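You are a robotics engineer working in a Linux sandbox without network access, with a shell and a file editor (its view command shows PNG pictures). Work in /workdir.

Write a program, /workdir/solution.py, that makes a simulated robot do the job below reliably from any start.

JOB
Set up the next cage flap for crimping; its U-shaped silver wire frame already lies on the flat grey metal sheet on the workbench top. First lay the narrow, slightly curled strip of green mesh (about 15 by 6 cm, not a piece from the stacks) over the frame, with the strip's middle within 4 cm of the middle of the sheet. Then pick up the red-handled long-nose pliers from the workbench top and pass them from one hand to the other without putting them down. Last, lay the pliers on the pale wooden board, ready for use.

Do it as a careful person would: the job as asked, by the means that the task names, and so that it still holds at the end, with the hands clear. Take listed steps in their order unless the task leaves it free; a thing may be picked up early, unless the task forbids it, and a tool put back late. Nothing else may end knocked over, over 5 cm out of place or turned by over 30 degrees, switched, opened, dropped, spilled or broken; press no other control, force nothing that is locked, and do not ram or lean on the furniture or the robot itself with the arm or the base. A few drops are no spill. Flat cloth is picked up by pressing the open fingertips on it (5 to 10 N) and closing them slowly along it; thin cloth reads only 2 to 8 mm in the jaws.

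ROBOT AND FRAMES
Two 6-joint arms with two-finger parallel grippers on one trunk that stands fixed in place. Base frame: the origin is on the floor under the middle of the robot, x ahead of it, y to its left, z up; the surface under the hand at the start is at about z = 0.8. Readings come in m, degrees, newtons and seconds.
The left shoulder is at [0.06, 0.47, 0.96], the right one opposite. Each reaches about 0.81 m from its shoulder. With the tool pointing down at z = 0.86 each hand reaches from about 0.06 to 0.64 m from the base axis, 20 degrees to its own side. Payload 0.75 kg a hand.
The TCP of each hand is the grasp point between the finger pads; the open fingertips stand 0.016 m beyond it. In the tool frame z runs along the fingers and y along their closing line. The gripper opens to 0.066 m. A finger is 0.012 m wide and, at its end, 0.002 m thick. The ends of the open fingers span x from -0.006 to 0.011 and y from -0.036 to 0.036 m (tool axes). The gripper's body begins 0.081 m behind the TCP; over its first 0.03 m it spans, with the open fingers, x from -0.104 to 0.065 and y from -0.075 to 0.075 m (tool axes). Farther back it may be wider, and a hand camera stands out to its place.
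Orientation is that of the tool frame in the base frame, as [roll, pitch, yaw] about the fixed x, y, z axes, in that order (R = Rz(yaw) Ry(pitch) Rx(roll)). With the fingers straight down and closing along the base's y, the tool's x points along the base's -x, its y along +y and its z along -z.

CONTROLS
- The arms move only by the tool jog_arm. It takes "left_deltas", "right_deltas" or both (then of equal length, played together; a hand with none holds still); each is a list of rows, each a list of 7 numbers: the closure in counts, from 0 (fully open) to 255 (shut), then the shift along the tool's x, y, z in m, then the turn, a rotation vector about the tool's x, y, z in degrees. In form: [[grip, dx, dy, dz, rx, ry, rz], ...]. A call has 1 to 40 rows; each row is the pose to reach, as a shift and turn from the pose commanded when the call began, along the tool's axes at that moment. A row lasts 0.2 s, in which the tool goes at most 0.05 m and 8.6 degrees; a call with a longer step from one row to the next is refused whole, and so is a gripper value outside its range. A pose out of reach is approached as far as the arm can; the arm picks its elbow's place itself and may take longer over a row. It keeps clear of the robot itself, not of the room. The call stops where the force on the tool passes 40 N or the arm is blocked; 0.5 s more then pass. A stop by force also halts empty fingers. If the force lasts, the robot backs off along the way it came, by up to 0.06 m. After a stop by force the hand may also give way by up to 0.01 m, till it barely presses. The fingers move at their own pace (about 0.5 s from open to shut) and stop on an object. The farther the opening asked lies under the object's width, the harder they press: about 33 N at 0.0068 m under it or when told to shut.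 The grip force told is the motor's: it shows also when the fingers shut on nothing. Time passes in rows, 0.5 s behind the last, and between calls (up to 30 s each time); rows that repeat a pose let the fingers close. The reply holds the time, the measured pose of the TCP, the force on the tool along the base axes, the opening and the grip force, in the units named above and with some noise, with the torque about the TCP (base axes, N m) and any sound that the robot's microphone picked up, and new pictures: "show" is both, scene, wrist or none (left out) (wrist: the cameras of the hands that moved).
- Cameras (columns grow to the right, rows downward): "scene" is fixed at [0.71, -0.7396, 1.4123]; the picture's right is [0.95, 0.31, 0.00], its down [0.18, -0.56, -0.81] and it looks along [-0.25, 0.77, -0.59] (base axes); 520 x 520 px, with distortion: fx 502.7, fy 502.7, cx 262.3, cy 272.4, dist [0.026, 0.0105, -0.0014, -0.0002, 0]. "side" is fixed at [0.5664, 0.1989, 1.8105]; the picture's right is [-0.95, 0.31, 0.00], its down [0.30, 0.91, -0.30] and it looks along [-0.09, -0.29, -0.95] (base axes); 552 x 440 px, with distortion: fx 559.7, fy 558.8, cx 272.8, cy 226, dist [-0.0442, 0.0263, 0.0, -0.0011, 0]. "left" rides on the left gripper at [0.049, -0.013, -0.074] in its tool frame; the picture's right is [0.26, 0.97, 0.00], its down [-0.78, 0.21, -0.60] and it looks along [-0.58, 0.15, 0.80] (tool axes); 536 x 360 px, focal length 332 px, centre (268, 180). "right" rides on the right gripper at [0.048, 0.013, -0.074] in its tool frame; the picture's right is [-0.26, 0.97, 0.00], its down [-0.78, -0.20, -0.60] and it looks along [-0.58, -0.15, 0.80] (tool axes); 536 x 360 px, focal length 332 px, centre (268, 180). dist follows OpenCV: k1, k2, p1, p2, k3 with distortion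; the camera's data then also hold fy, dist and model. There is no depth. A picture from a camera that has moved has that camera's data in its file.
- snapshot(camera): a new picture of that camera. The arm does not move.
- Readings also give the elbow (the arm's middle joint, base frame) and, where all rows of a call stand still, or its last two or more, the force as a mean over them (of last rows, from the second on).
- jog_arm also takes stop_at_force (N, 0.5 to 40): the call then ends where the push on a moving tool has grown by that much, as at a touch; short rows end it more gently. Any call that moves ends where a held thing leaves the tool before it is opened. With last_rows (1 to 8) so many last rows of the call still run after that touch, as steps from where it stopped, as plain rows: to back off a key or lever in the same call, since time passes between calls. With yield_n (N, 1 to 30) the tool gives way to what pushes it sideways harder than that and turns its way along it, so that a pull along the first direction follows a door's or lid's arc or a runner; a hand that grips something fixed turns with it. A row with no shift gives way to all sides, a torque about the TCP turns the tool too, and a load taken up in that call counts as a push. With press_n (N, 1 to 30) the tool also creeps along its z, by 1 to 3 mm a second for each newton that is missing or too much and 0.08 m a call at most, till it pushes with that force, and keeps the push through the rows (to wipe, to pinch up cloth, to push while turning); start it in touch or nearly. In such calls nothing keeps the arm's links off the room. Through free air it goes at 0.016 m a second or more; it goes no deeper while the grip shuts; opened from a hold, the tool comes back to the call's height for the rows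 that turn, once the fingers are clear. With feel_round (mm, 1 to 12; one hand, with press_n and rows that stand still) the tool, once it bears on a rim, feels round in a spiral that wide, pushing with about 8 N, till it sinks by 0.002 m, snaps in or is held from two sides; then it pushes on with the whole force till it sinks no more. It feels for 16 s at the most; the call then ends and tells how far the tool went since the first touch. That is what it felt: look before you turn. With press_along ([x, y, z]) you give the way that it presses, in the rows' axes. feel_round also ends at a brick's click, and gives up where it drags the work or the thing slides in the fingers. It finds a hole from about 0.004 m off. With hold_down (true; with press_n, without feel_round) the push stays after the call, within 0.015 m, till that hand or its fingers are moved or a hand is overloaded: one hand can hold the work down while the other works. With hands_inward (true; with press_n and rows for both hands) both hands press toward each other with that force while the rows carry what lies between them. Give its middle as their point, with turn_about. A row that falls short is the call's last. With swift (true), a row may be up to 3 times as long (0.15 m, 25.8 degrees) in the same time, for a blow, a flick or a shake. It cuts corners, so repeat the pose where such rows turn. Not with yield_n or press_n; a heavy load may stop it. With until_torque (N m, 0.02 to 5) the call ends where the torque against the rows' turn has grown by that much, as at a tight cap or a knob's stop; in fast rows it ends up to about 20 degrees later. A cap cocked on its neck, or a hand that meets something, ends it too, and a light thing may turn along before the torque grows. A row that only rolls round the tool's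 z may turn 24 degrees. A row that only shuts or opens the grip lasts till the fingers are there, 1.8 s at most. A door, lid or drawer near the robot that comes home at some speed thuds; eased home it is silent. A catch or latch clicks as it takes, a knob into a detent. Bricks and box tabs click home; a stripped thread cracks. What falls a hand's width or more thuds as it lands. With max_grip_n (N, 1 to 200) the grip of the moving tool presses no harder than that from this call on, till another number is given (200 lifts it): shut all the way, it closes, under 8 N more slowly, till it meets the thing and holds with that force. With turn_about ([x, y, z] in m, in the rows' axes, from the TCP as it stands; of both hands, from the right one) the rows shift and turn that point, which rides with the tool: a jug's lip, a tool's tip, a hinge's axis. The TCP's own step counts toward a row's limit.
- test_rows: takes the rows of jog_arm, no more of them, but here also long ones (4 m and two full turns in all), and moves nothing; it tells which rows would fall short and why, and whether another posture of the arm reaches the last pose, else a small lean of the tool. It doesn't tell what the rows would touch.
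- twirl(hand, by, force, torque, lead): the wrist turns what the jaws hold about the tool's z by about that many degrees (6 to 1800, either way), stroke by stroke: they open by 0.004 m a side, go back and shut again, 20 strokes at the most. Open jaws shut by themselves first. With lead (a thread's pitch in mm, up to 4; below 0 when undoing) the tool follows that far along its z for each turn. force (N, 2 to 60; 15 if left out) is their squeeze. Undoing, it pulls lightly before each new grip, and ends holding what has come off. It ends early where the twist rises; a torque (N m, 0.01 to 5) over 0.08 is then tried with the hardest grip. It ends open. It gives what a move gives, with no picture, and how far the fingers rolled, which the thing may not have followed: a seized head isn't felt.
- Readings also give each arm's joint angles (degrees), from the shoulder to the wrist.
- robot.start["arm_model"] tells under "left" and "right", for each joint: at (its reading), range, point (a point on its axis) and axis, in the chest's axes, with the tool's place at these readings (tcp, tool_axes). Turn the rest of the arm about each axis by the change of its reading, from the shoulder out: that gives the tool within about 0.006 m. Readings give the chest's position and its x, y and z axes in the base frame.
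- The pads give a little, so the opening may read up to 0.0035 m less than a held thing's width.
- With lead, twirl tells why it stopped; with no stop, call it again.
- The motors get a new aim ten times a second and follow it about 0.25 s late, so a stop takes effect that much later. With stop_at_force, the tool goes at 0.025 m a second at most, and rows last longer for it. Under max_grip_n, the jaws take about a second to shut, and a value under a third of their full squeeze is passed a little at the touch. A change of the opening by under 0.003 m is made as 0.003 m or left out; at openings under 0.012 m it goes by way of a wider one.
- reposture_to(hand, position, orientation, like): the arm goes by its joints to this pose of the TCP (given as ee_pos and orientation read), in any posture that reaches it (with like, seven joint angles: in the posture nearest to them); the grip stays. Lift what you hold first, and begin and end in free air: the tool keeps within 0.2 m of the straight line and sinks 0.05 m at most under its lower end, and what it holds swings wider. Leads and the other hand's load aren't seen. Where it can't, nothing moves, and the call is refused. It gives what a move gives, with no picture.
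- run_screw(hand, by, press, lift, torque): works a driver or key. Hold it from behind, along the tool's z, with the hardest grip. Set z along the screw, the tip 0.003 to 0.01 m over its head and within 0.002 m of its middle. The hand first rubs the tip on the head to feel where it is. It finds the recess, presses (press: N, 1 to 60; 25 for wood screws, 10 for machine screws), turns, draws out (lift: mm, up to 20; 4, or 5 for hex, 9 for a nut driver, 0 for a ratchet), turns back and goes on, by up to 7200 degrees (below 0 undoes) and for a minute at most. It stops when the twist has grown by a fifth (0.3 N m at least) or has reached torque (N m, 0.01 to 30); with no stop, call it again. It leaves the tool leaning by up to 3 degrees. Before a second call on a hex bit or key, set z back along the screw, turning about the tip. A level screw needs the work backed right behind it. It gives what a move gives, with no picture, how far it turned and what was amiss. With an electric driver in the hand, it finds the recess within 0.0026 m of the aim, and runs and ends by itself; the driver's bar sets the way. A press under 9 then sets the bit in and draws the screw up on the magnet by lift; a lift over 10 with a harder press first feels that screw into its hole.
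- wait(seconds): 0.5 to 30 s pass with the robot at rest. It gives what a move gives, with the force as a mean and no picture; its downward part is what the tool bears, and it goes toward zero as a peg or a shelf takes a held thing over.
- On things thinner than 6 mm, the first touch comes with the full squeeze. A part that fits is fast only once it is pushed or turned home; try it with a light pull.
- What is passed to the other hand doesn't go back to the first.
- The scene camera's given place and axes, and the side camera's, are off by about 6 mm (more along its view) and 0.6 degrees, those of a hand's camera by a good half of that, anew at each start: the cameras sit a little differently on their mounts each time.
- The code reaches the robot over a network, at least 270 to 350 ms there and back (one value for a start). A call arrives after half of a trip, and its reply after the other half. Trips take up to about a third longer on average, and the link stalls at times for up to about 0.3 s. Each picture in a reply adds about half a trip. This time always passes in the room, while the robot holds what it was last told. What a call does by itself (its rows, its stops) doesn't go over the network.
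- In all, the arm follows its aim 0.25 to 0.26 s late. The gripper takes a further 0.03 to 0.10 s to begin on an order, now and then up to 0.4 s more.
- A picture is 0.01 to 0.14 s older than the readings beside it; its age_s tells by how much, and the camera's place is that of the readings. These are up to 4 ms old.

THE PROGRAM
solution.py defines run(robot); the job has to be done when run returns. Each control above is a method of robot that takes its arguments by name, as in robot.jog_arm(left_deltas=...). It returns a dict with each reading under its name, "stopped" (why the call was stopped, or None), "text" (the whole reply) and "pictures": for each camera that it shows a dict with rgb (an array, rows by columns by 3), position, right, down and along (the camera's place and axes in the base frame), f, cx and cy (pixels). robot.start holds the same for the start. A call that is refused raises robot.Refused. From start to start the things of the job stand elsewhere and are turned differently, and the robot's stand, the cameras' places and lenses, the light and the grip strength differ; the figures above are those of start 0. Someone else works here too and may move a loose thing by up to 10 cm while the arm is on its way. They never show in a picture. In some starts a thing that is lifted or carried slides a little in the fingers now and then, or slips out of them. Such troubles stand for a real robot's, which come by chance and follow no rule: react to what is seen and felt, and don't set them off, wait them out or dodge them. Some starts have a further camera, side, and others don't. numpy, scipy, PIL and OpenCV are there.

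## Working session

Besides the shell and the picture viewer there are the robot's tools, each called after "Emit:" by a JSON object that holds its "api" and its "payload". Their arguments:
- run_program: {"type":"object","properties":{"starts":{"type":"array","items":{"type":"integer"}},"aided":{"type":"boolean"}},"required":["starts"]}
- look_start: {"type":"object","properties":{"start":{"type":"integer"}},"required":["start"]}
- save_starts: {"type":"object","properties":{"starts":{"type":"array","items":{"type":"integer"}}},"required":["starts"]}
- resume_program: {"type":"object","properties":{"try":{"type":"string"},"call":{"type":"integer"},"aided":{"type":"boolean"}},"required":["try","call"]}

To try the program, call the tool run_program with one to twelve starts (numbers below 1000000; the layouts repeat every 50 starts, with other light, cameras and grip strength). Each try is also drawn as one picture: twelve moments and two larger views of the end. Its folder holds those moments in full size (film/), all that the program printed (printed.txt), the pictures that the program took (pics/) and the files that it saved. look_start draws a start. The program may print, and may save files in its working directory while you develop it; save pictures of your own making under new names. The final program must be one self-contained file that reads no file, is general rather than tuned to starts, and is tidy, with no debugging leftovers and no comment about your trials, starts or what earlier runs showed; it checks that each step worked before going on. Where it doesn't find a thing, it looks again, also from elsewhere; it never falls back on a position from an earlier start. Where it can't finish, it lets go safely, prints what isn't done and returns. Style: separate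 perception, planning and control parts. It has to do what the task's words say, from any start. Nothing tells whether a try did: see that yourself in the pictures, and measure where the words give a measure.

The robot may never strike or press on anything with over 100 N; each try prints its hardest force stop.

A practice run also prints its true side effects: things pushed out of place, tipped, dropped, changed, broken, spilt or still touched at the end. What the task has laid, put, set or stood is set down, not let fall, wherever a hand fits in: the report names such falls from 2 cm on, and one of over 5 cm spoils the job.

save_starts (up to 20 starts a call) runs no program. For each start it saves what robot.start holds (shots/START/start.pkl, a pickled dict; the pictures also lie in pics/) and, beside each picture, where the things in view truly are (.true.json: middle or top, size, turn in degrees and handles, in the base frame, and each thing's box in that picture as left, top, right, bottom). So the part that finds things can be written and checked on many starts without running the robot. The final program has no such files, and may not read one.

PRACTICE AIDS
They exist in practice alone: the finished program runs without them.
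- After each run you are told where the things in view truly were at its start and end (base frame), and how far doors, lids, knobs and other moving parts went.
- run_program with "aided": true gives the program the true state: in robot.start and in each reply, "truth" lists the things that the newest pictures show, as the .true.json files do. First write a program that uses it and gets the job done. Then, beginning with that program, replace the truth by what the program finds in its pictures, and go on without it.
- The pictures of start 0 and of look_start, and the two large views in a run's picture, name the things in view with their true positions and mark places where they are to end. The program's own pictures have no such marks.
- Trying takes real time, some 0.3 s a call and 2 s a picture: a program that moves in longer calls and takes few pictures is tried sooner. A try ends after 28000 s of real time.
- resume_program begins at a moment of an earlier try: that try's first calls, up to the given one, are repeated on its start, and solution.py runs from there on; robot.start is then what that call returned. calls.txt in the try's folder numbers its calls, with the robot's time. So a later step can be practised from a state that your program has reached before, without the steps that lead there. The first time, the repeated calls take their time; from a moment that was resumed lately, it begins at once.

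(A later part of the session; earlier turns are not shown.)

```bash
cd /workdir; python3 - <<'E'
import json,glob
for s in (1,2,3,5,12,13,25):
    th={}
    for f in glob.glob(f'shots/{s}/pics/*.true.json'):
        for t in json.load(open(f))['things']: th[t['name']]=t
    for n,t in th.items():
        if s==1 or n[:4] in('long','mesh','spik','pain','pail'): print(s,t)
E
python3 - <<'E'
import cv2,numpy as np
ims=[cv2.imread(f'/workdir/shots/{s}/pics/000_side.png') for s in range(6)]
ims=[cv2.resize(i,(552,440)) for i in ims]
cv2.imwrite('/workdir/m1.png',np.vstack([np.hstack(ims[i*3:i*3+3]) for i in range(2)]))
ims=[cv2.imread(f'/workdir/shots/{s}/pics/000_{c}.png') for s in range(1,4) for c in ('right','left')]
cv2.imwrite('/workdir/m2.png',np.vstack([np.hstack(ims[i*2:i*2+2]) for i in range(3)]))
E
```

```text
1 {'name': 'curled fifteen by six centimetre mesh panel', 'centre': [0.372, -0.031, 0.807], 'size': [0.146, 0.061, 0.014], 'yaw': 165.0, 'tilt': 0, 'foot_top_z': [0.8, 0.814], 'box': [26, 0, 118, 98]}
1 {'name': 'zinc sheet', 'centre': [0.41, -0.23, 0.801], 'size': [0.185, 0.25, 0.002], 'yaw': -90.0, 'tilt': 0, 'foot_top_z': [0.8, 0.802]}
1 {'name': 'long-nose pliers', 'centre': [0.676, -0.107, 0.807], 'size': [0.152, 0.034, 0.014], 'yaw': 68.0, 'tilt': 0, 'foot_top_z': [0.799, 0.815]}
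1 {'name': 'cage base board', 'centre': [0.308, 0.221, 0.807], 'size': [0.24, 0.14, 0.015], 'yaw': -85.0, 'tilt': 0, 'foot_top_z': [0.8, 0.815], 'box': [232, 0, 531, 114]}
1 {'name': 'wire frame', 'centre': [0.451, -0.209, 0.803], 'size': [0.132, 0.258, 0.003], 'yaw': -90.0, 'tilt': 0, 'foot_top_z': [0.802, 0.804]}
1 {'name': 'bottle cap', 'centre': [0.589, -0.431, 0.995], 'size': [0.033, 0.033, 0.013], 'yaw': -70.0, 'tilt': 0, 'foot_top_z': [0.988, 1.001]}
1 {'name': 'long-nose pliers handle', 'centre': [0.646, -0.118, 0.807], 'moves': 'turns', 'axis': [0.0, 0.01, -1.0], 'pivot': [0.676, -0.081, 0.807], 'now': 0.0, 'shut_open': [0.0, 30.0]}
1 {'name': 'water bottle', 'centre': [0.589, -0.431, 0.899], 'size': [0.062, 0.062, 0.198], 'yaw': -70.0, 'tilt': 0, 'foot_top_z': [0.8, 0.998]}
1 {'name': 'finished mesh flap', 'centre': [0.592, 0.295, 0.808], 'size': [0.129, 0.26, 0.004], 'yaw': 137.0, 'tilt': 0, 'foot_top_z': [0.807, 0.81], 'box': [246, 210, 378, 301]}
2 {'name': 'long-nose pliers', 'centre': [0.63, 0.026, 0.807], 'size': [0.152, 0.034, 0.014], 'yaw': 68.0, 'tilt': 0, 'foot_top_z': [0.799, 0.815], 'box': [86, 224, 113, 239]}
2 {'name': 'long-nose pliers handle', 'centre': [0.6, 0.016, 0.807], 'moves': 'turns', 'axis': [0.0, 0.01, -1.0], 'pivot': [0.63, 0.052, 0.807], 'now': 0.0, 'shut_open': [0.0, 30.0], 'box': [85, 230, 111, 240]}
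3 {'name': 'long-nose pliers', 'centre': [0.586, 0.032, 0.807], 'size': [0.152, 0.034, 0.014], 'yaw': -62.0, 'tilt': 0, 'foot_top_z': [0.799, 0.815], 'box': [112, 189, 187, 227]}
3 {'name': 'long-nose pliers handle', 'centre': [0.597, 0.061, 0.807], 'moves': 'turns', 'axis': [0.0, -0.01, -1.0], 'pivot': [0.606, 0.015, 0.807], 'now': 0.0, 'shut_open': [0.0, 30.0], 'box': [123, 213, 198, 227]}
5 {'name': 'long-nose pliers', 'centre': [0.555, -0.028, 0.807], 'size': [0.152, 0.034, 0.014], 'yaw': 75.0, 'tilt': 0, 'foot_top_z': [0.799, 0.815], 'box': [112, 191, 199, 220]}
5 {'name': 'long-nose pliers handle', 'centre': [0.527, -0.042, 0.807], 'moves': 'turns', 'axis': [0.0, 0.01, -1.0], 'pivot': [0.552, -0.002, 0.807], 'now': 0.0, 'shut_open': [0.0, 30.0], 'box': [123, 170, 198, 221]}
12 {'name': 'long-nose pliers', 'centre': [0.68, -0.091, 0.807], 'size': [0.152, 0.034, 0.014], 'yaw': -167.0, 'tilt': 0, 'foot_top_z': [0.799, 0.815], 'box': [53, 239, 90, 289]}
12 {'name': 'long-nose pliers handle', 'centre': [0.706, -0.109, 0.807], 'moves': 'turns', 'axis': [-0.01, 0.0, -1.0], 'pivot': [0.659, -0.105, 0.807], 'now': 0.0, 'shut_open': [0.0, 30.0], 'box': [43, 248, 62, 288]}
12 {'name': 'mesh square', 'centre': [0.742, 0.133, 0.844], 'size': [0.072, 0.08, 0.002], 'yaw': -90.0, 'tilt': 0, 'foot_top_z': [0.843, 0.845], 'box': [191, 309, 248, 344]}
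13 {'name': 'long-nose pliers', 'centre': [0.712, -0.034, 0.807], 'size': [0.152, 0.034, 0.014], 'yaw': -151.0, 'tilt': 0, 'foot_top_z': [0.799, 0.815], 'box': [111, 238, 182, 303]}
13 {'name': 'mesh square', 'centre': [0.742, 0.083, 0.838], 'size': [0.072, 0.08, 0.002], 'yaw': -91.0, 'tilt': 0, 'foot_top_z': [0.837, 0.839], 'box': [202, 297, 259, 329]}
13 {'name': 'spike stand', 'centre': [0.726, 0.083, 0.867], 'size': [0.088, 0.118, 0.135], 'yaw': -90.0, 'tilt': 0, 'foot_top_z': [0.8, 0.935], 'box': [199, 257, 272, 360]}
25 {'name': 'long-nose pliers', 'centre': [0.568, -0.052, 0.807], 'size': [0.152, 0.034, 0.014], 'yaw': 163.0, 'tilt': 0, 'foot_top_z': [0.799, 0.815], 'box': [98, 168, 135, 250]}
25 {'name': 'long-nose pliers handle', 'centre': [0.581, -0.081, 0.807], 'moves': 'turns', 'axis': [-0.01, 0.0, -1.0], 'pivot': [0.542, -0.054, 0.807], 'now': 0.0, 'shut_open': [0.0, 30.0], 'box': [118, 169, 137, 200]}
25 {'name': 'pail lid', 'centre': [0.857, -0.297, 0.988], 'size': [0.167, 0.166, 0.016], 'yaw': -78.0, 'tilt': 0, 'foot_top_z': [0.98, 0.996]}
25 {'name': 'paint pail', 'centre': [0.857, -0.297, 0.895], 'size': [0.156, 0.152, 0.19], 'yaw': -78.0, 'tilt': 0, 'foot_top_z': [0.8, 0.99]}
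```

View /workdir/m1.png

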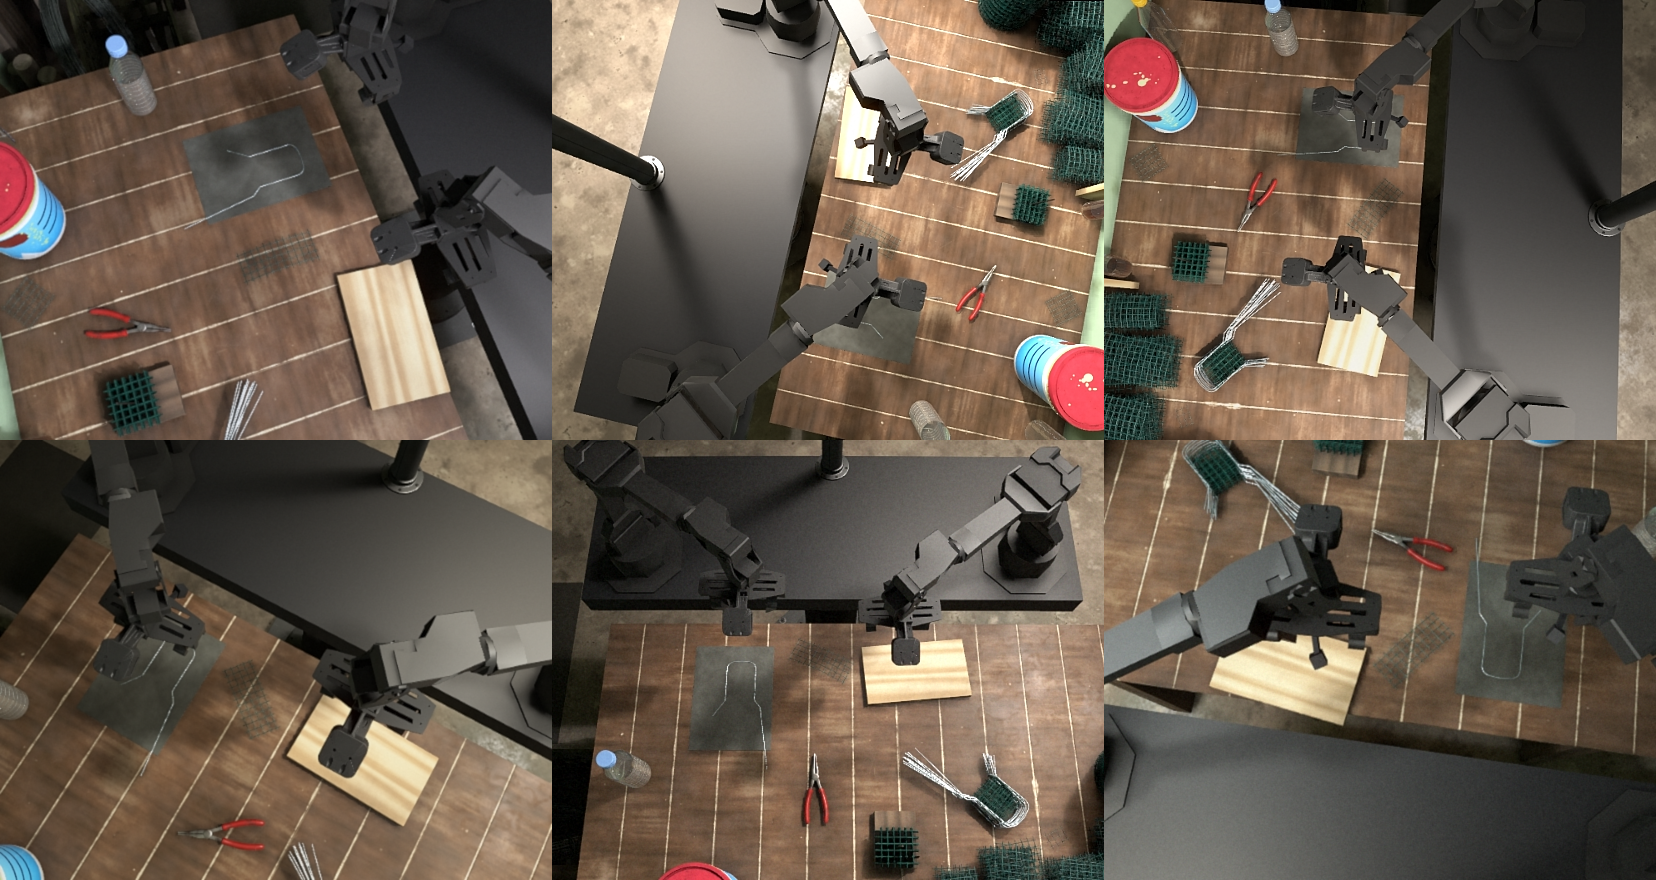

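View /workdir/m2.png

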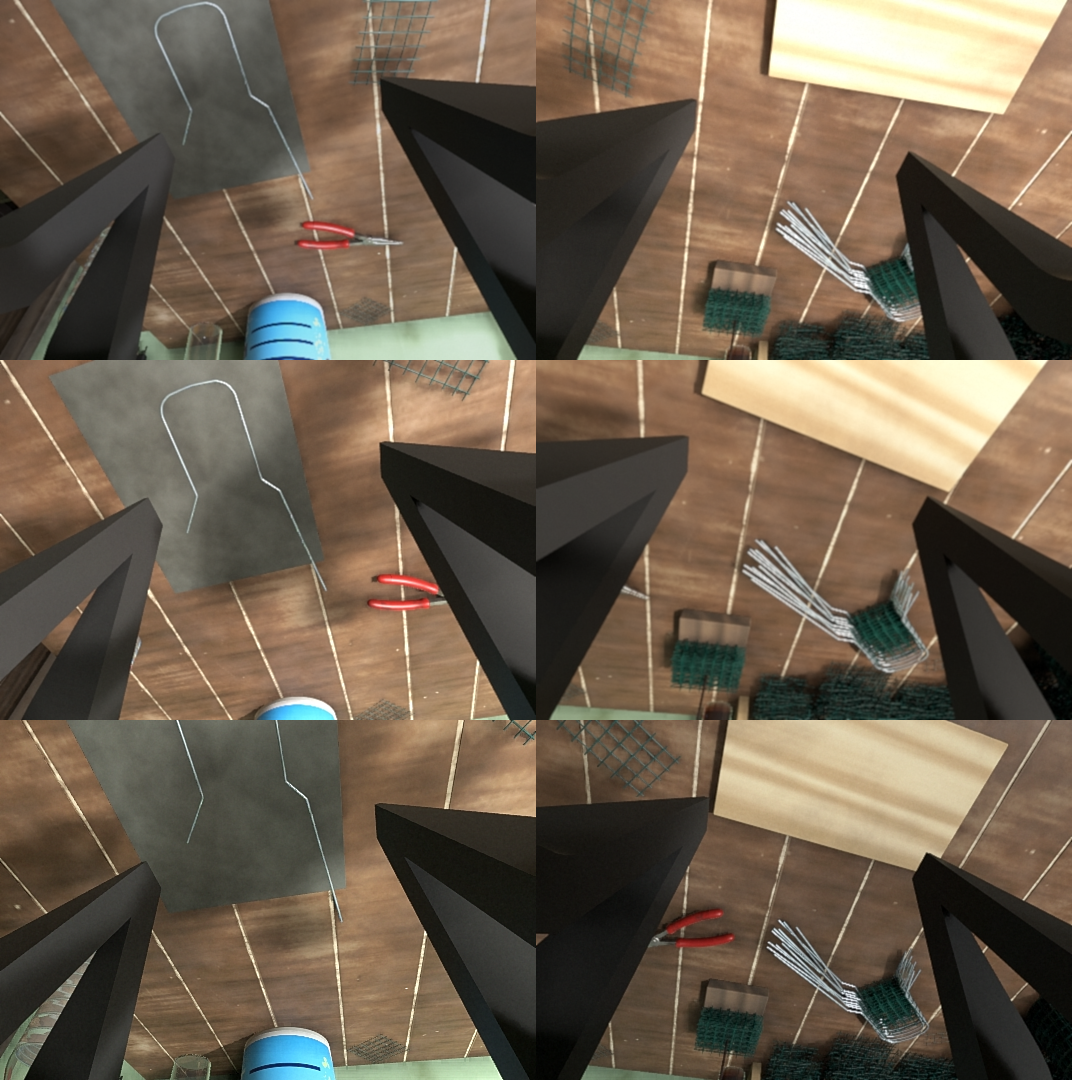

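```bash
mkdir -p /workdir/dev; cd /workdir; cat > dev/lib.py <<'E'
import json,glob,pickle,numpy as np,cv2
def load(s):
    d=pickle.load(open(f'/workdir/shots/{s}/start.pkl','rb'))
    th={}
    for f in glob.glob(f'/workdir/shots/{s}/pics/*.true.json'):
        for t in json.load(open(f))['things']: th[t['name']]=t
    return d,th
def K(p): return np.array([[p['f'],0,p['cx']],[0,p.get('fy',p['f']),p['cy']],[0,0,1.]])
def Rc(p):
    M=np.array([p['right'],p['down'],p['along']],float).T
    u,_,v=np.linalg.svd(M); return u@v
def proj(p,X):
    X=np.asarray(X,float).reshape(-1,3)
    c=(X-np.array(p['position']))@Rc(p)
    return cv2.projectPoints(c,np.zeros(3),np.zeros(3),K(p),np.array(p.get('dist',np.zeros(5)),float))[0].reshape(-1,2)
def rect(t,z=None,n=1):
    a=np.radians(t['yaw']);u=np.array([np.cos(a),np.sin(a),0]);v=np.array([-np.sin(a),np.cos(a),0])
    c=np.array(t['centre'],float); c[2]=t['foot_top_z'][1] if z is None else z
    P=[c+u*i*t['size'][0]/2+v*j*t['size'][1]/2 for i,j in((1,1),(1,-1),(-1,-1),(-1,1))]
    return np.array([P[i]+(P[(i+1)%4]-P[i])*k/n for i in range(4) for k in range(n)])
def ortho(p,x0,x1,y0,y1,res,z=0.8):
    xs=np.arange(x1,x0,-res);ys=np.arange(y1,y0,-res)
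    X,Y=np.meshgrid(xs,ys,indexing='ij')
    uv=proj(p,np.stack([X,Y,np.full_like(X,z)],-1)).reshape(X.shape+(2,)).astype(np.float32)
    return cv2.remap(p['rgb'],uv[...,0],uv[...,1],cv2.INTER_CUBIC)
def save(n,im): cv2.imwrite(n,np.ascontiguousarray(im[...,::-1]) if im.ndim==3 else im)
def grid(ims,w):
    h=max(i.shape[0] for i in ims);W=max(i.shape[1] for i in ims)
    o=[]
    for i in ims:
        if i.ndim==2: i=np.dstack([i]*3)
        c=np.zeros((h,W,3),np.uint8);c[:i.shape[0],:i.shape[1]]=i;o.append(c)
    while len(o)%w: o.append(np.zeros_like(o[0]))
    return np.vstack([np.hstack(o[i:i+w]) for i in range(0,len(o),w)])
E
python3 - <<'E'
import sys; sys.path.insert(0,'dev')
from lib import *
ims=[]
for s in (0,1,2):
    d,th=load(s)
    for c in('scene','side','right','left'):
        p=d['pictures'][c]
        o=ortho(p,0.15,0.95,-0.45,0.45,0.002).copy()
        for n in ('zinc sheet','cage base board','curled fifteen by six centimetre mesh panel','long-nose pliers'):
            r=rect(th[n]); q=np.stack([(0.45-r[:,1])/0.002,(0.95-r[:,0])/0.002],-1)
            cv2.polylines(o,[np.round(q).astype(np.int32)],True,(0,255,0),1)
        ims.append(o)
save('m1.png',grid(ims,4))
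E
```

```text
(no output)
```

View /workdir/m1.png

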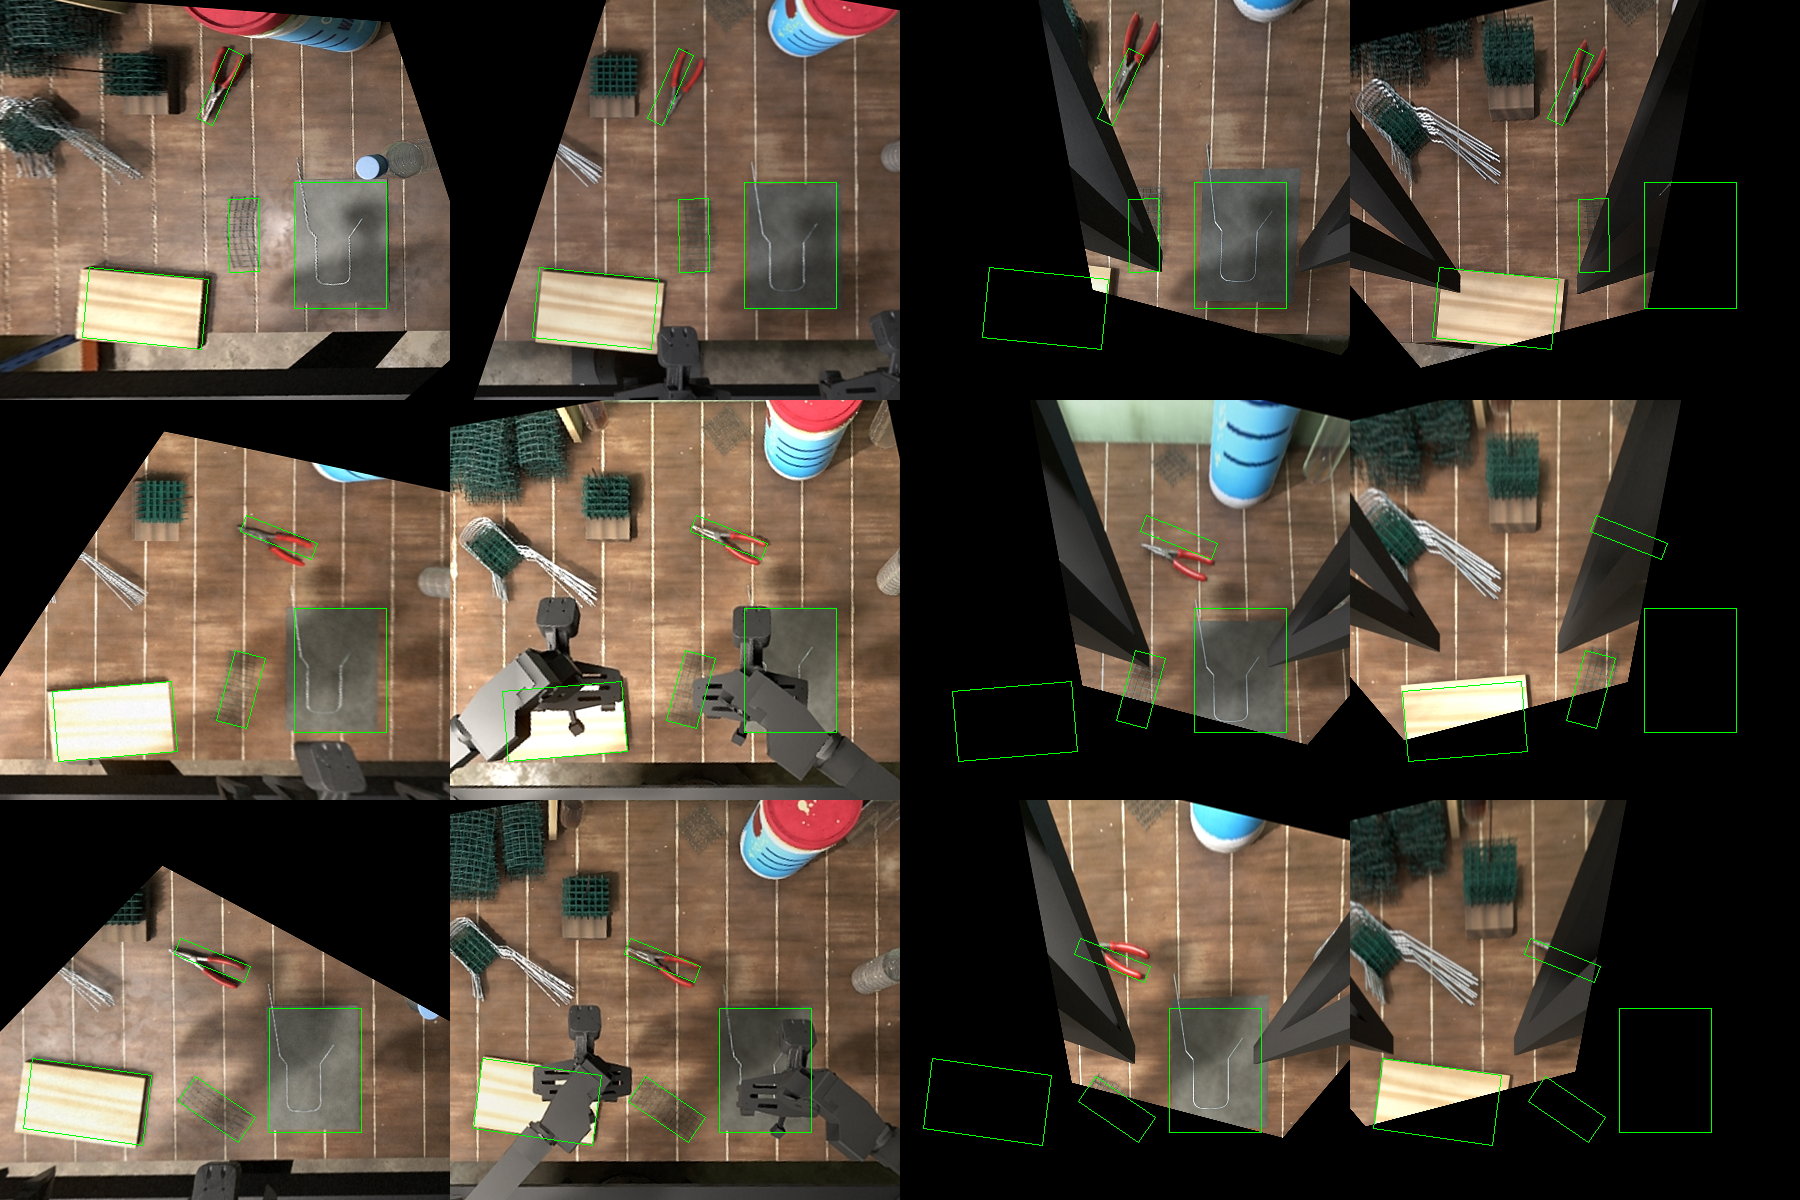

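```bash
cd /workdir; cat > dev/base.py <<'E'
import pickle
import numpy as np, cv2
from scipy.spatial.transform import Rotation as Rot
def unit(v): return np.asarray(v,float)/np.linalg.norm(v)
def rv(v): return Rot.from_rotvec(np.asarray(v,float),degrees=True).as_matrix()
def down(yaw,pitch=0,roll=0):
    """yaw: heading of tool -x; pitch: z leans toward heading"""
    return rv([0,0,yaw])@rv([0,-pitch,0])@rv([roll,0,0])@np.diag([-1.,1,-1])
class Rig:
    def __init__(s,robot):
        s.r=robot; s.last=robot.start; s.log=[('start',robot.start)]; s.grip={'left':0,'right':0}
    def pose(s,h):
        return np.array(s.last[h+'_ee_pos']),Rot.from_euler('xyz',s.last[h+'_orientation'],degrees=True).as_matrix()
    def note(s,tag,r):
        s.last=r if 'left_ee_pos' in r else s.last
        s.log.append((tag,r))
        return r
    def delta(s,h,dp,dR=None,tag='',speed=0.03,turn=6,hold=0,**kw):
        p,R=s.pose(h)
        d=R.T@np.asarray(dp,float); w=np.zeros(3) if dR is None else Rot.from_matrix(R.T@dR@R).as_rotvec(degrees=True)
        n=int(min(38,max(1,np.ceil(np.linalg.norm(d)/speed),np.ceil(np.linalg.norm(w)/turn))))
        rows=[[s.grip[h],*map(float,d*k/n),*map(float,w*k/n)] for k in range(1,n+1)]
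        rows+=[rows[-1]]*hold
        r=s.r.jog_arm(**{h+'_deltas':rows},**kw)
        return s.note(tag,r)
    def go(s,h,p,R,it=2,tag='',**kw):
        for i in range(it):
            p0,R0=s.pose(h)
            r=s.delta(h,np.asarray(p)-p0,R@R0.T,tag=tag,**kw)
            p1,R1=s.pose(h)
            print(f"{tag} go{i} err mm",np.round((p1-p)*1e3,1),'deg',np.round(Rot.from_matrix(R1@R.T).as_rotvec(degrees=True),1),'F',r[h+'_ft_force'],r['stopped'],'q',r[h+'_joint angles'])
    def set(s,h,g,tag='',n=4,**kw):
        s.grip[h]=g
        r=s.note(tag,s.r.jog_arm(**{h+'_deltas':[[g,0,0,0,0,0,0]]*n},**kw))
        print(tag,'grip',g,'w',r[h+'_width'],'f',r[h+'_finger_force'],r['stopped']); return r
    def snap(s,c,tag=''):
        r=s.r.snapshot(camera=c); s.log.append((tag,r)); return r
    def save(s): pickle.dump(s.log,open('log.pkl','wb'))
def truth(r,name):
    return [t for t in r['truth'] if t['name']==name][0]
STRIP='curled fifteen by six centimetre mesh panel'
E
cat > dev/e1.py <<'E'
def run(robot):
    g=Rig(robot)
    try:
        st=truth(robot.start,STRIP); pl=truth(robot.start,'long-nose pliers')
        c=np.array(st['centre']); yaw=(st['yaw']+90-45)%180-90+45
        g.go('left',[0.3,0.35,1.05],down(0),it=1,tag='park')
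        for z in (0.98,0.90,0.86,0.845):
            g.go('right',[c[0],c[1],z],down(yaw),it=3,tag=f'strip{z}')
            r=g.snap('right',f'strip{z}')
        print(r.keys()); print(r['text'])
        g.snap('scene','s'); g.snap('side','s')
        g.go('right',[0.52,-0.08,0.90],down(40),tag='free')
        g.snap('right','free')
        for k in (60,120,180,255):
            g.set('right',k,tag='close'); g.snap('right',f'close{k}')
        g.set('right',0)
        g.go('right',[0.50,-0.06,0.84],down(40),it=3,tag='free')
        r=g.delta('right',[0,0,-0.04],speed=0.004,stop_at_force=5,tag='touch'); print(r['text'])
        g.snap('right','touch')
        for k in range(5):
            r=g.delta('right',[0,0,-0.003],tag='press',hold=2); print(r['right_ee_pos'],r['right_orientation'],r['right_ft_force'],r['stopped'])
        g.snap('right','pressed')
        for k in range(10):
            r=g.delta('right',[0,0,0.003],tag='up',hold=2); print(r['right_ee_pos'],r['right_orientation'],r['right_ft_force'],r['stopped'])
        g.snap('right','up')
        g.go('right',[0.52,-0.08,0.92],down(40),it=1,tag='free')
        c=np.array(pl['centre'])
        g.go('right',[c[0]-0.03,c[1]-0.02,0.91],down(40,40),tag='pl')
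        g.snap('right','pl')
        g.go('right',[c[0]-0.02,c[1]-0.02,0.86],down(50,40),tag='pl')
        g.snap('right','pl2');g.snap('scene','s'); g.snap('side','s')
    finally:
        g.save()
E
cat dev/base.py dev/e1.py > solution.py
```

```text
(no output)
```

Emit:
{"api": "run_program", "payload": {"starts": [1], "aided": true}}

```text
start 1: the program ran to its end; ended at 69 s after 62 calls; force stops 0; side effects: none; picture: runs/003_start1/film.png
truly, at the start (base frame, m): curled fifteen by six centimetre mesh panel middle [0.372, -0.031, 0.807], turned 165.0 degrees; zinc sheet middle [0.41, -0.23, 0.801], turned -90.0 degrees; long-nose pliers middle [0.676, -0.107, 0.807], turned 68.0 degrees; cage base board middle [0.308, 0.221, 0.807], turned -85.0 degrees; wire frame middle [0.451, -0.209, 0.803], turned -90.0 degrees; bottle cap middle [0.589, -0.431, 0.995], turned -70.0 degrees; long-nose pliers handle middle [0.646, -0.118, 0.807], turned to 0.0 degrees (shut 0.0, open 30.0); water bottle middle [0.589, -0.431, 0.899], turned -70.0 degrees; finished mesh flap middle [0.598, 0.294, 0.822], turned 138.0 degrees; finished mesh flap middle [0.597, 0.302, 0.829], turned 138.0 degrees; finished mesh flap middle [0.601, 0.296, 0.825], turned 137.0 degrees; finished mesh flap middle [0.602, 0.304, 0.836], turned 139.0 degrees; finished mesh flap middle [0.597, 0.306, 0.832], turned 134.0 degrees; finished mesh flap middle [0.594, 0.293, 0.812], turned 136.0 degrees; finished mesh flap middle [0.59, 0.299, 0.815], turned 135.0 degrees; finished mesh flap middle [0.592, 0.295, 0.808], turned 137.0 degrees
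truly, at the end (base frame, m): curled fifteen by six centimetre mesh panel middle [0.372, -0.031, 0.807], turned 165.0 degrees; zinc sheet middle [0.41, -0.23, 0.801], turned -90.0 degrees; long-nose pliers middle [0.676, -0.107, 0.807], turned 68.0 degrees; cage base board middle [0.308, 0.221, 0.807], turned -85.0 degrees; long-nose pliers handle middle [0.646, -0.118, 0.807], turned to 0.0 degrees (shut 0.0, open 30.0); paint pail middle [0.857, -0.247, 0.895], turned -78.0 degrees; square end panel middle [0.888, -0.102, 0.801], turned -50.0 degrees; square end panel middle [0.89, -0.098, 0.803], turned -142.0 degrees; wire frame middle [0.451, -0.209, 0.803], turned -90.0 degrees; mesh square middle [0.741, 0.133, 0.848], turned -90.0 degrees; spike stand middle [0.726, 0.133, 0.867], turned -90.0 degrees; mesh square middle [0.742, 0.133, 0.846], turned -90.0 degrees; mesh square middle [0.743, 0.132, 0.836], turned -91.0 degrees; mesh square middle [0.742, 0.133, 0.844], turned -90.0 degrees; mesh square middle [0.742, 0.133, 0.838], turned -91.0 degrees; mesh square middle [0.742, 0.133, 0.842], turned -90.0 degrees
truly, parts that move: long-nose pliers handle turns from 0 (shut) to 30 (open) degrees: 0 at the start, 0 to 0 on the way, 0 at the end
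, -1.6, 1.6]
left_ft_torque: [0.25, 0.26, 0.02]
left_width: 0.066
left_finger_force: 0.2
left_joint angles: [26.3, -17.4, 0.0, 110.3, 0.5, 87.0, 26.4]
left_elbow: [0.03, 0.4851, 1.2641]
right_ee_pos: [0.4982, -0.0612, 0.8296]
right_orientation: [-179.9, -0.5, -139.6]
right_ft_force: [4.6, 3.0, -6.2]
right_ft_torque: [0.34, -0.21, -0.05]
right_width: 0.066
right_finger_force: 0.1
right_joint angles: [43.0, 69.8, 0.0, 16.0, -0.1, 94.8, 2.6]
right_elbow: [0.281, -0.2639, 1.0081]
right joints allow a turn about the tool's z of: [170.0, -170.0]
chest position: [-0.0, 0.0001, 0.96]
chest axes: [[1.0, 0.0, 0.0], [0.0, 1.0, 0.0], [0.0, 0.0, 1.0]]
stopped in row 4 (right hand): the force on the tool changed by as much as was asked; the commanded pose now lies on the row's line, as far along as the tool got
[0.4995, -0.0597, 0.8369] [-179.9, 0.2, -139.5] [-3.7, -5.1, -3.4] None
[0.4981, -0.0608, 0.8259] [-179.9, -0.6, -139.5] [14.5, 12.9, -4.0] None
[0.4984, -0.0604, 0.8262] [-179.9, -0.4, -139.5] [7.9, 7.4, -3.3] None
[0.4991, -0.0599, 0.8268] [-179.9, -0.1, -139.5] [4.2, 3.5, -1.8] None
[0.4979, -0.0605, 0.8184] [-179.9, -0.5, -139.4] [18.7, 16.9, -3.4] None
[0.498, -0.0604, 0.8208] [-179.9, -0.4, -139.4] [-4.0, -4.5, -5.5] None
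[0.498, -0.0603, 0.8215] [-179.9, -0.4, -139.4] [9.5, 8.3, -6.0] None
[0.4984, -0.0597, 0.8298] [-179.9, -0.2, -139.4] [-5.3, -3.9, -4.2] None
[0.498, -0.0599, 0.8303] [-179.9, -0.2, -139.4] [4.3, 3.6, -6.5] None
[0.5004, -0.0577, 0.8506] [-179.9, 1.3, -139.4] [-6.6, -6.1, 1.0] None
[0.5004, -0.0573, 0.8554] [-179.9, 1.5, -139.4] [-5.8, -4.4, 1.7] None
[0.4968, -0.0607, 0.8396] [-179.9, -0.5, -139.4] [7.7, 7.2, -3.6] None
[0.4988, -0.0586, 0.8569] [-179.9, 1.0, -139.4] [-3.1, -3.9, -0.2] None
[0.4978, -0.0595, 0.8573] [-179.9, 0.8, -139.3] [-2.9, -3.6, -0.5] None
[0.498, -0.0593, 0.8632] [-179.9, 1.1, -139.3] [-2.5, -3.2, 1.2] None
free go0 err mm [-21.9  20.8 -56.6] deg [ 0.6 -0.9  0.7] F [-2.8, -3.1, 0.9] None q [43.2, 68.1, 0.0, 13.1, -0.1, 97.8, 2.5]
pl go0 err mm [ -3.8   0.9 -18.7] deg [-0.9  2.   0. ] F [23.7, 13.7, -3.3] None q [28.3, 48.2, 0.0, 54.7, 11.8, 40.5, -18.0]
pl go1 err mm [ 0.6 -0.9 -1.3] deg [ 0.1 -0.2 -0.1] F [24.3, 13.7, -1.9] None q [28.1, 46.7, 0.0, 55.1, 12.0, 39.3, -18.6]
pl go0 err mm [ 0.4  1.2 25.4] deg [ 1.1 -2.  -0.1] F [-24.0, -10.2, 0.0] None q [25.6, 51.3, 0.0, 51.8, 24.5, 39.9, -38.3]
pl go1 err mm [ 0.8  1.1 -0.3] deg [0.1 0.1 0.1] F [-24.1, -10.7, 0.4] None q [25.5, 54.7, 0.0, 49.2, 24.1, 41.5, -37.9]
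```

```bash
cd /workdir; ls runs/003_start1 runs/003_start1/pics | head -80; cat runs/003_start1/printed.txt | head -60; head -20 runs/003_start1/calls.txt
```

```text
runs/003_start1:
calls.txt
film
film.png
log.pkl
pics
printed.txt
solution.py

runs/003_start1/pics:
000_left.json
000_left.png
000_right.json
000_right.png
000_scene.json
000_scene.png
000_side.json
000_side.png
006_right.json
006_right.png
010_right.json
010_right.png
015_right.json
015_right.png
020_right.json
020_right.png
021_scene.json
021_scene.png
022_side.json
022_side.png
025_right.json
025_right.png
028_right.json
028_right.png
030_right.json
030_right.png
032_right.json
032_right.png
035_right.json
035_right.png
042_right.json
042_right.png
049_right.json
049_right.png
063_right.json
063_right.png
067_right.json
067_right.png
071_right.json
071_right.png
072_scene.json
072_scene.png
073_side.json
073_side.png
park go0 err mm [ 0.9 -2.4 -1.4] deg [-0.3  0.1  0. ] F [11.2, -7.1, 5.7] None q [26.7, -16.7, 0.0, 109.8, 0.4, 87.0, 26.6]
strip0.98 go0 err mm [ 2.  -2.6  2.5] deg [ 0.1 -0.  -0. ] F [-14.8, -22.0, -8.2] None q [54.2, 40.2, 0.0, 43.8, 0.1, 95.9, 69.1]
strip0.98 go1 err mm [-0.7  1.   0. ] deg [ 0.   0.1 -0. ] F [-13.8, -20.2, -6.9] None q [54.7, 40.7, 0.0, 43.4, 0.1, 96.0, 69.7]
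strip0.98 go2 err mm [-0.9  1.2  0. ] deg [ 0.   0.1 -0. ] F [-5.4, -7.2, 1.0] None q [54.7, 40.7, 0.0, 43.3, 0.1, 96.0, 69.7]
strip0.9 go0 err mm [1.  1.5 4.5] deg [ 0.2 -0.5 -0.1] F [2.7, 3.1, 5.7] None q [54.7, 41.1, 0.0, 57.1, -0.2, 81.5, 69.7]
strip0.9 go1 err mm [ 0.3  0.1 -1.5] deg [ 0.  -0.3 -0.1] F [2.1, 4.6, 5.9] None q [54.7, 41.1, 0.0, 58.2, -0.2, 80.5, 69.7]
strip0.9 go2 err mm [-1.1  1.  -1.7] deg [0.2 0.  0.5] F [-5.2, -5.9, 0.4] None q [54.7, 41.1, 0.0, 58.2, 0.2, 80.5, 69.1]
strip0.86 go0 err mm [-0.7  0.1  2.9] deg [0.1 0.2 0.3] F [1.4, 4.1, 5.5] None q [54.6, 43.0, 0.0, 61.7, 0.2, 75.3, 69.2]
strip0.86 go1 err mm [-0.3 -1.8 -2.9] deg [-0.6  0.3 -0.1] F [-7.7, -10.2, 1.5] None q [54.6, 43.6, 0.0, 61.8, -0.1, 75.3, 69.6]
strip0.86 go2 err mm [ 0.1 -1.3 -3. ] deg [-0.4  0.1 -0.3] F [-5.8, -7.3, 0.8] None q [54.6, 43.6, 0.0, 61.8, -0.1, 75.0, 69.8]
strip0.845 go0 err mm [1.2 0.4 4.2] deg [ 0.6 -0.6 -0.3] F [3.6, 5.5, 4.7] None q [54.6, 43.6, 0.0, 63.3, -0.1, 72.3, 69.8]
strip0.845 go1 err mm [-1.1 -0.3 -1.9] deg [0.  0.4 0.2] F [-13.7, -17.5, -0.2] None q [54.6, 44.3, 0.0, 63.2, 0.4, 72.7, 69.2]
strip0.845 go2 err mm [ 0.3  0.  -0.6] deg [-0.1  0.   0.2] F [-12.9, -18.9, -0.7] None q [54.6, 44.4, 0.0, 62.7, 0.1, 73.0, 69.3]
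dict_keys(['stopped', 'text', 'taken', 'truth', 'pictures'])
taken
free go0 err mm [-21.4   8.6  -4.4] deg [ 0.7 -0.4 -8.7] F [-3.6, -2.7, 3.2] None q [42.2, 64.4, 0.0, 14.1, 0.2, 100.8, 10.9]
free go1 err mm [-22.3   6.1  -8.7] deg [-0.   0.4 -7.6] F [-5.4, -4.6, 2.0] None q [42.0, 65.2, 0.0, 13.5, 0.3, 101.6, 9.7]
close grip 60 w 0.0501 f 0.1 None
close grip 120 w 0.035 f 0.0 None
close grip 180 w 0.019 f 0.0 None
close grip 255 w 0.0 f 22.9 None
 grip 0 w 0.066 f 0.1 None
free go0 err mm [ 1.7 -2.1 15. ] deg [ 0.7 -0.6 -0.6] F [-3.6, -4.6, 3.5] None q [42.7, 68.9, 0.0, 13.1, 0.1, 97.2, 3.3]
free go1 err mm [ -1.1  -1.4 -16.5] deg [-0.5  0.5  0.1] F [9.7, 8.5, -5.1] None q [43.0, 70.8, 0.0, 15.3, 0.0, 94.7, 2.8]
free go2 err mm [-1.3 -1.1 -2.3] deg [-0.2  0.1  0.3] F [-1.5, -1.2, -5.0] None q [43.0, 69.6, 0.0, 14.9, -0.1, 95.8, 2.6]
time_s: 38.2
left_ee_pos: [0.2984, 0.3499, 1.0489]
left_orientation: [-179.5, -0.1, -179.8]
left_ft_force: [-0.1, -1.6, 1.6]
left_ft_torque: [0.25, 0.26, 0.02]
left_width: 0.066
left_finger_force: 0.2
left_joint angles: [26.3, -17.4, 0.0, 110.3, 0.5, 87.0, 26.4]
left_elbow: [0.03, 0.4851, 1.2641]
right_ee_pos: [0.4982, -0.0612, 0.8296]
right_orientation: [-179.9, -0.5, -139.6]
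right_ft_force: [4.6, 3.0, -6.2]
right_ft_torque: [0.34, -0.21, -0.05]
right_width: 0.066
right_finger_force: 0.1
right_joint angles: [43.0, 69.8, 0.0, 16.0, -0.1, 94.8, 2.6]
right_elbow: [0.281, -0.2639, 1.0081]
right joints allow a turn about the tool's z of: [170.0, -170.0]
chest position: [-0.0, 0.0001, 0.96]
chest axes: [[1.0, 0.0, 0.0], [0.0, 1.0, 0.0], [0.0, 0.0, 1.0]]
stopped in row 4 (right hand): the force on the tool changed by as much as was asked; the commanded pose now lies on the row's line, as far along as the tool got
[0.4995, -0.0597, 0.8369] [-179.9, 0.2, -139.5] [-3.7, -5.1, -3.4] None
[0.4981, -0.0608, 0.8259] [-179.9, -0.6, -139.5] [14.5, 12.9, -4.0] None
[0.4984, -0.0604, 0.8262] [-179.9, -0.4, -139.5] [7.9, 7.4, -3.3] None
[0.4991, -0.0599, 0.8268] [-179.9, -0.1, -139.5] [4.2, 3.5, -1.8] None
[0.4979, -0.0605, 0.8184] [-179.9, -0.5, -139.4] [18.7, 16.9, -3.4] None
[0.498, -0.0604, 0.8208] [-179.9, -0.4, -139.4] [-4.0, -4.5, -5.5] None
[0.498, -0.0603, 0.8215] [-179.9, -0.4, -139.4] [9.5, 8.3, -6.0] None
[0.4984, -0.0597, 0.8298] [-179.9, -0.2, -139.4] [-5.3, -3.9, -4.2] None
[0.498, -0.0599, 0.8303] [-179.9, -0.2, -139.4] [4.3, 3.6, -6.5] None
[0.5004, -0.0577, 0.8506] [-179.9, 1.3, -139.4] [-6.6, -6.1, 1.0] None
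[0.5004, -0.0573, 0.8554] [-179.9, 1.5, -139.4] [-5.8, -4.4, 1.7] None
[0.4968, -0.0607, 0.8396] [-179.9, -0.5, -139.4] [7.7, 7.2, -3.6] None
[0.4988, -0.0586, 0.8569] [-179.9, 1.0, -139.4] [-3.1, -3.9, -0.2] None
[0.4978, -0.0595, 0.8573] [-179.9, 0.8, -139.3] [-2.9, -3.6, -0.5] None
1 2.3 s jog_arm
2 4.1 s jog_arm
3 5.1 s jog_arm
4 6.1 s jog_arm
5 6.4 s snapshot
6 8.0 s jog_arm
7 9.0 s jog_arm
8 10.0 s jog_arm
9 10.3 s snapshot
10 11.7 s jog_arm
11 12.7 s jog_arm
12 13.7 s jog_arm
13 14.0 s snapshot
14 15.2 s jog_arm
15 16.2 s jog_arm
16 17.2 s jog_arm
17 17.5 s snapshot
18 17.9 s snapshot
19 18.4 s snapshot
20 21.1 s jog_arm
```

```bash
cd /workdir; python3 - <<'E'
import sys; sys.path.insert(0,'dev')
from lib import *
ims=[cv2.imread(f'runs/003_start1/pics/{n}_right.png')[...,::-1] for n in ('006','010','015','020','028','035','049','067','071')]
save('m1.png',grid(ims,3))
E
```

```text
(no output)
```

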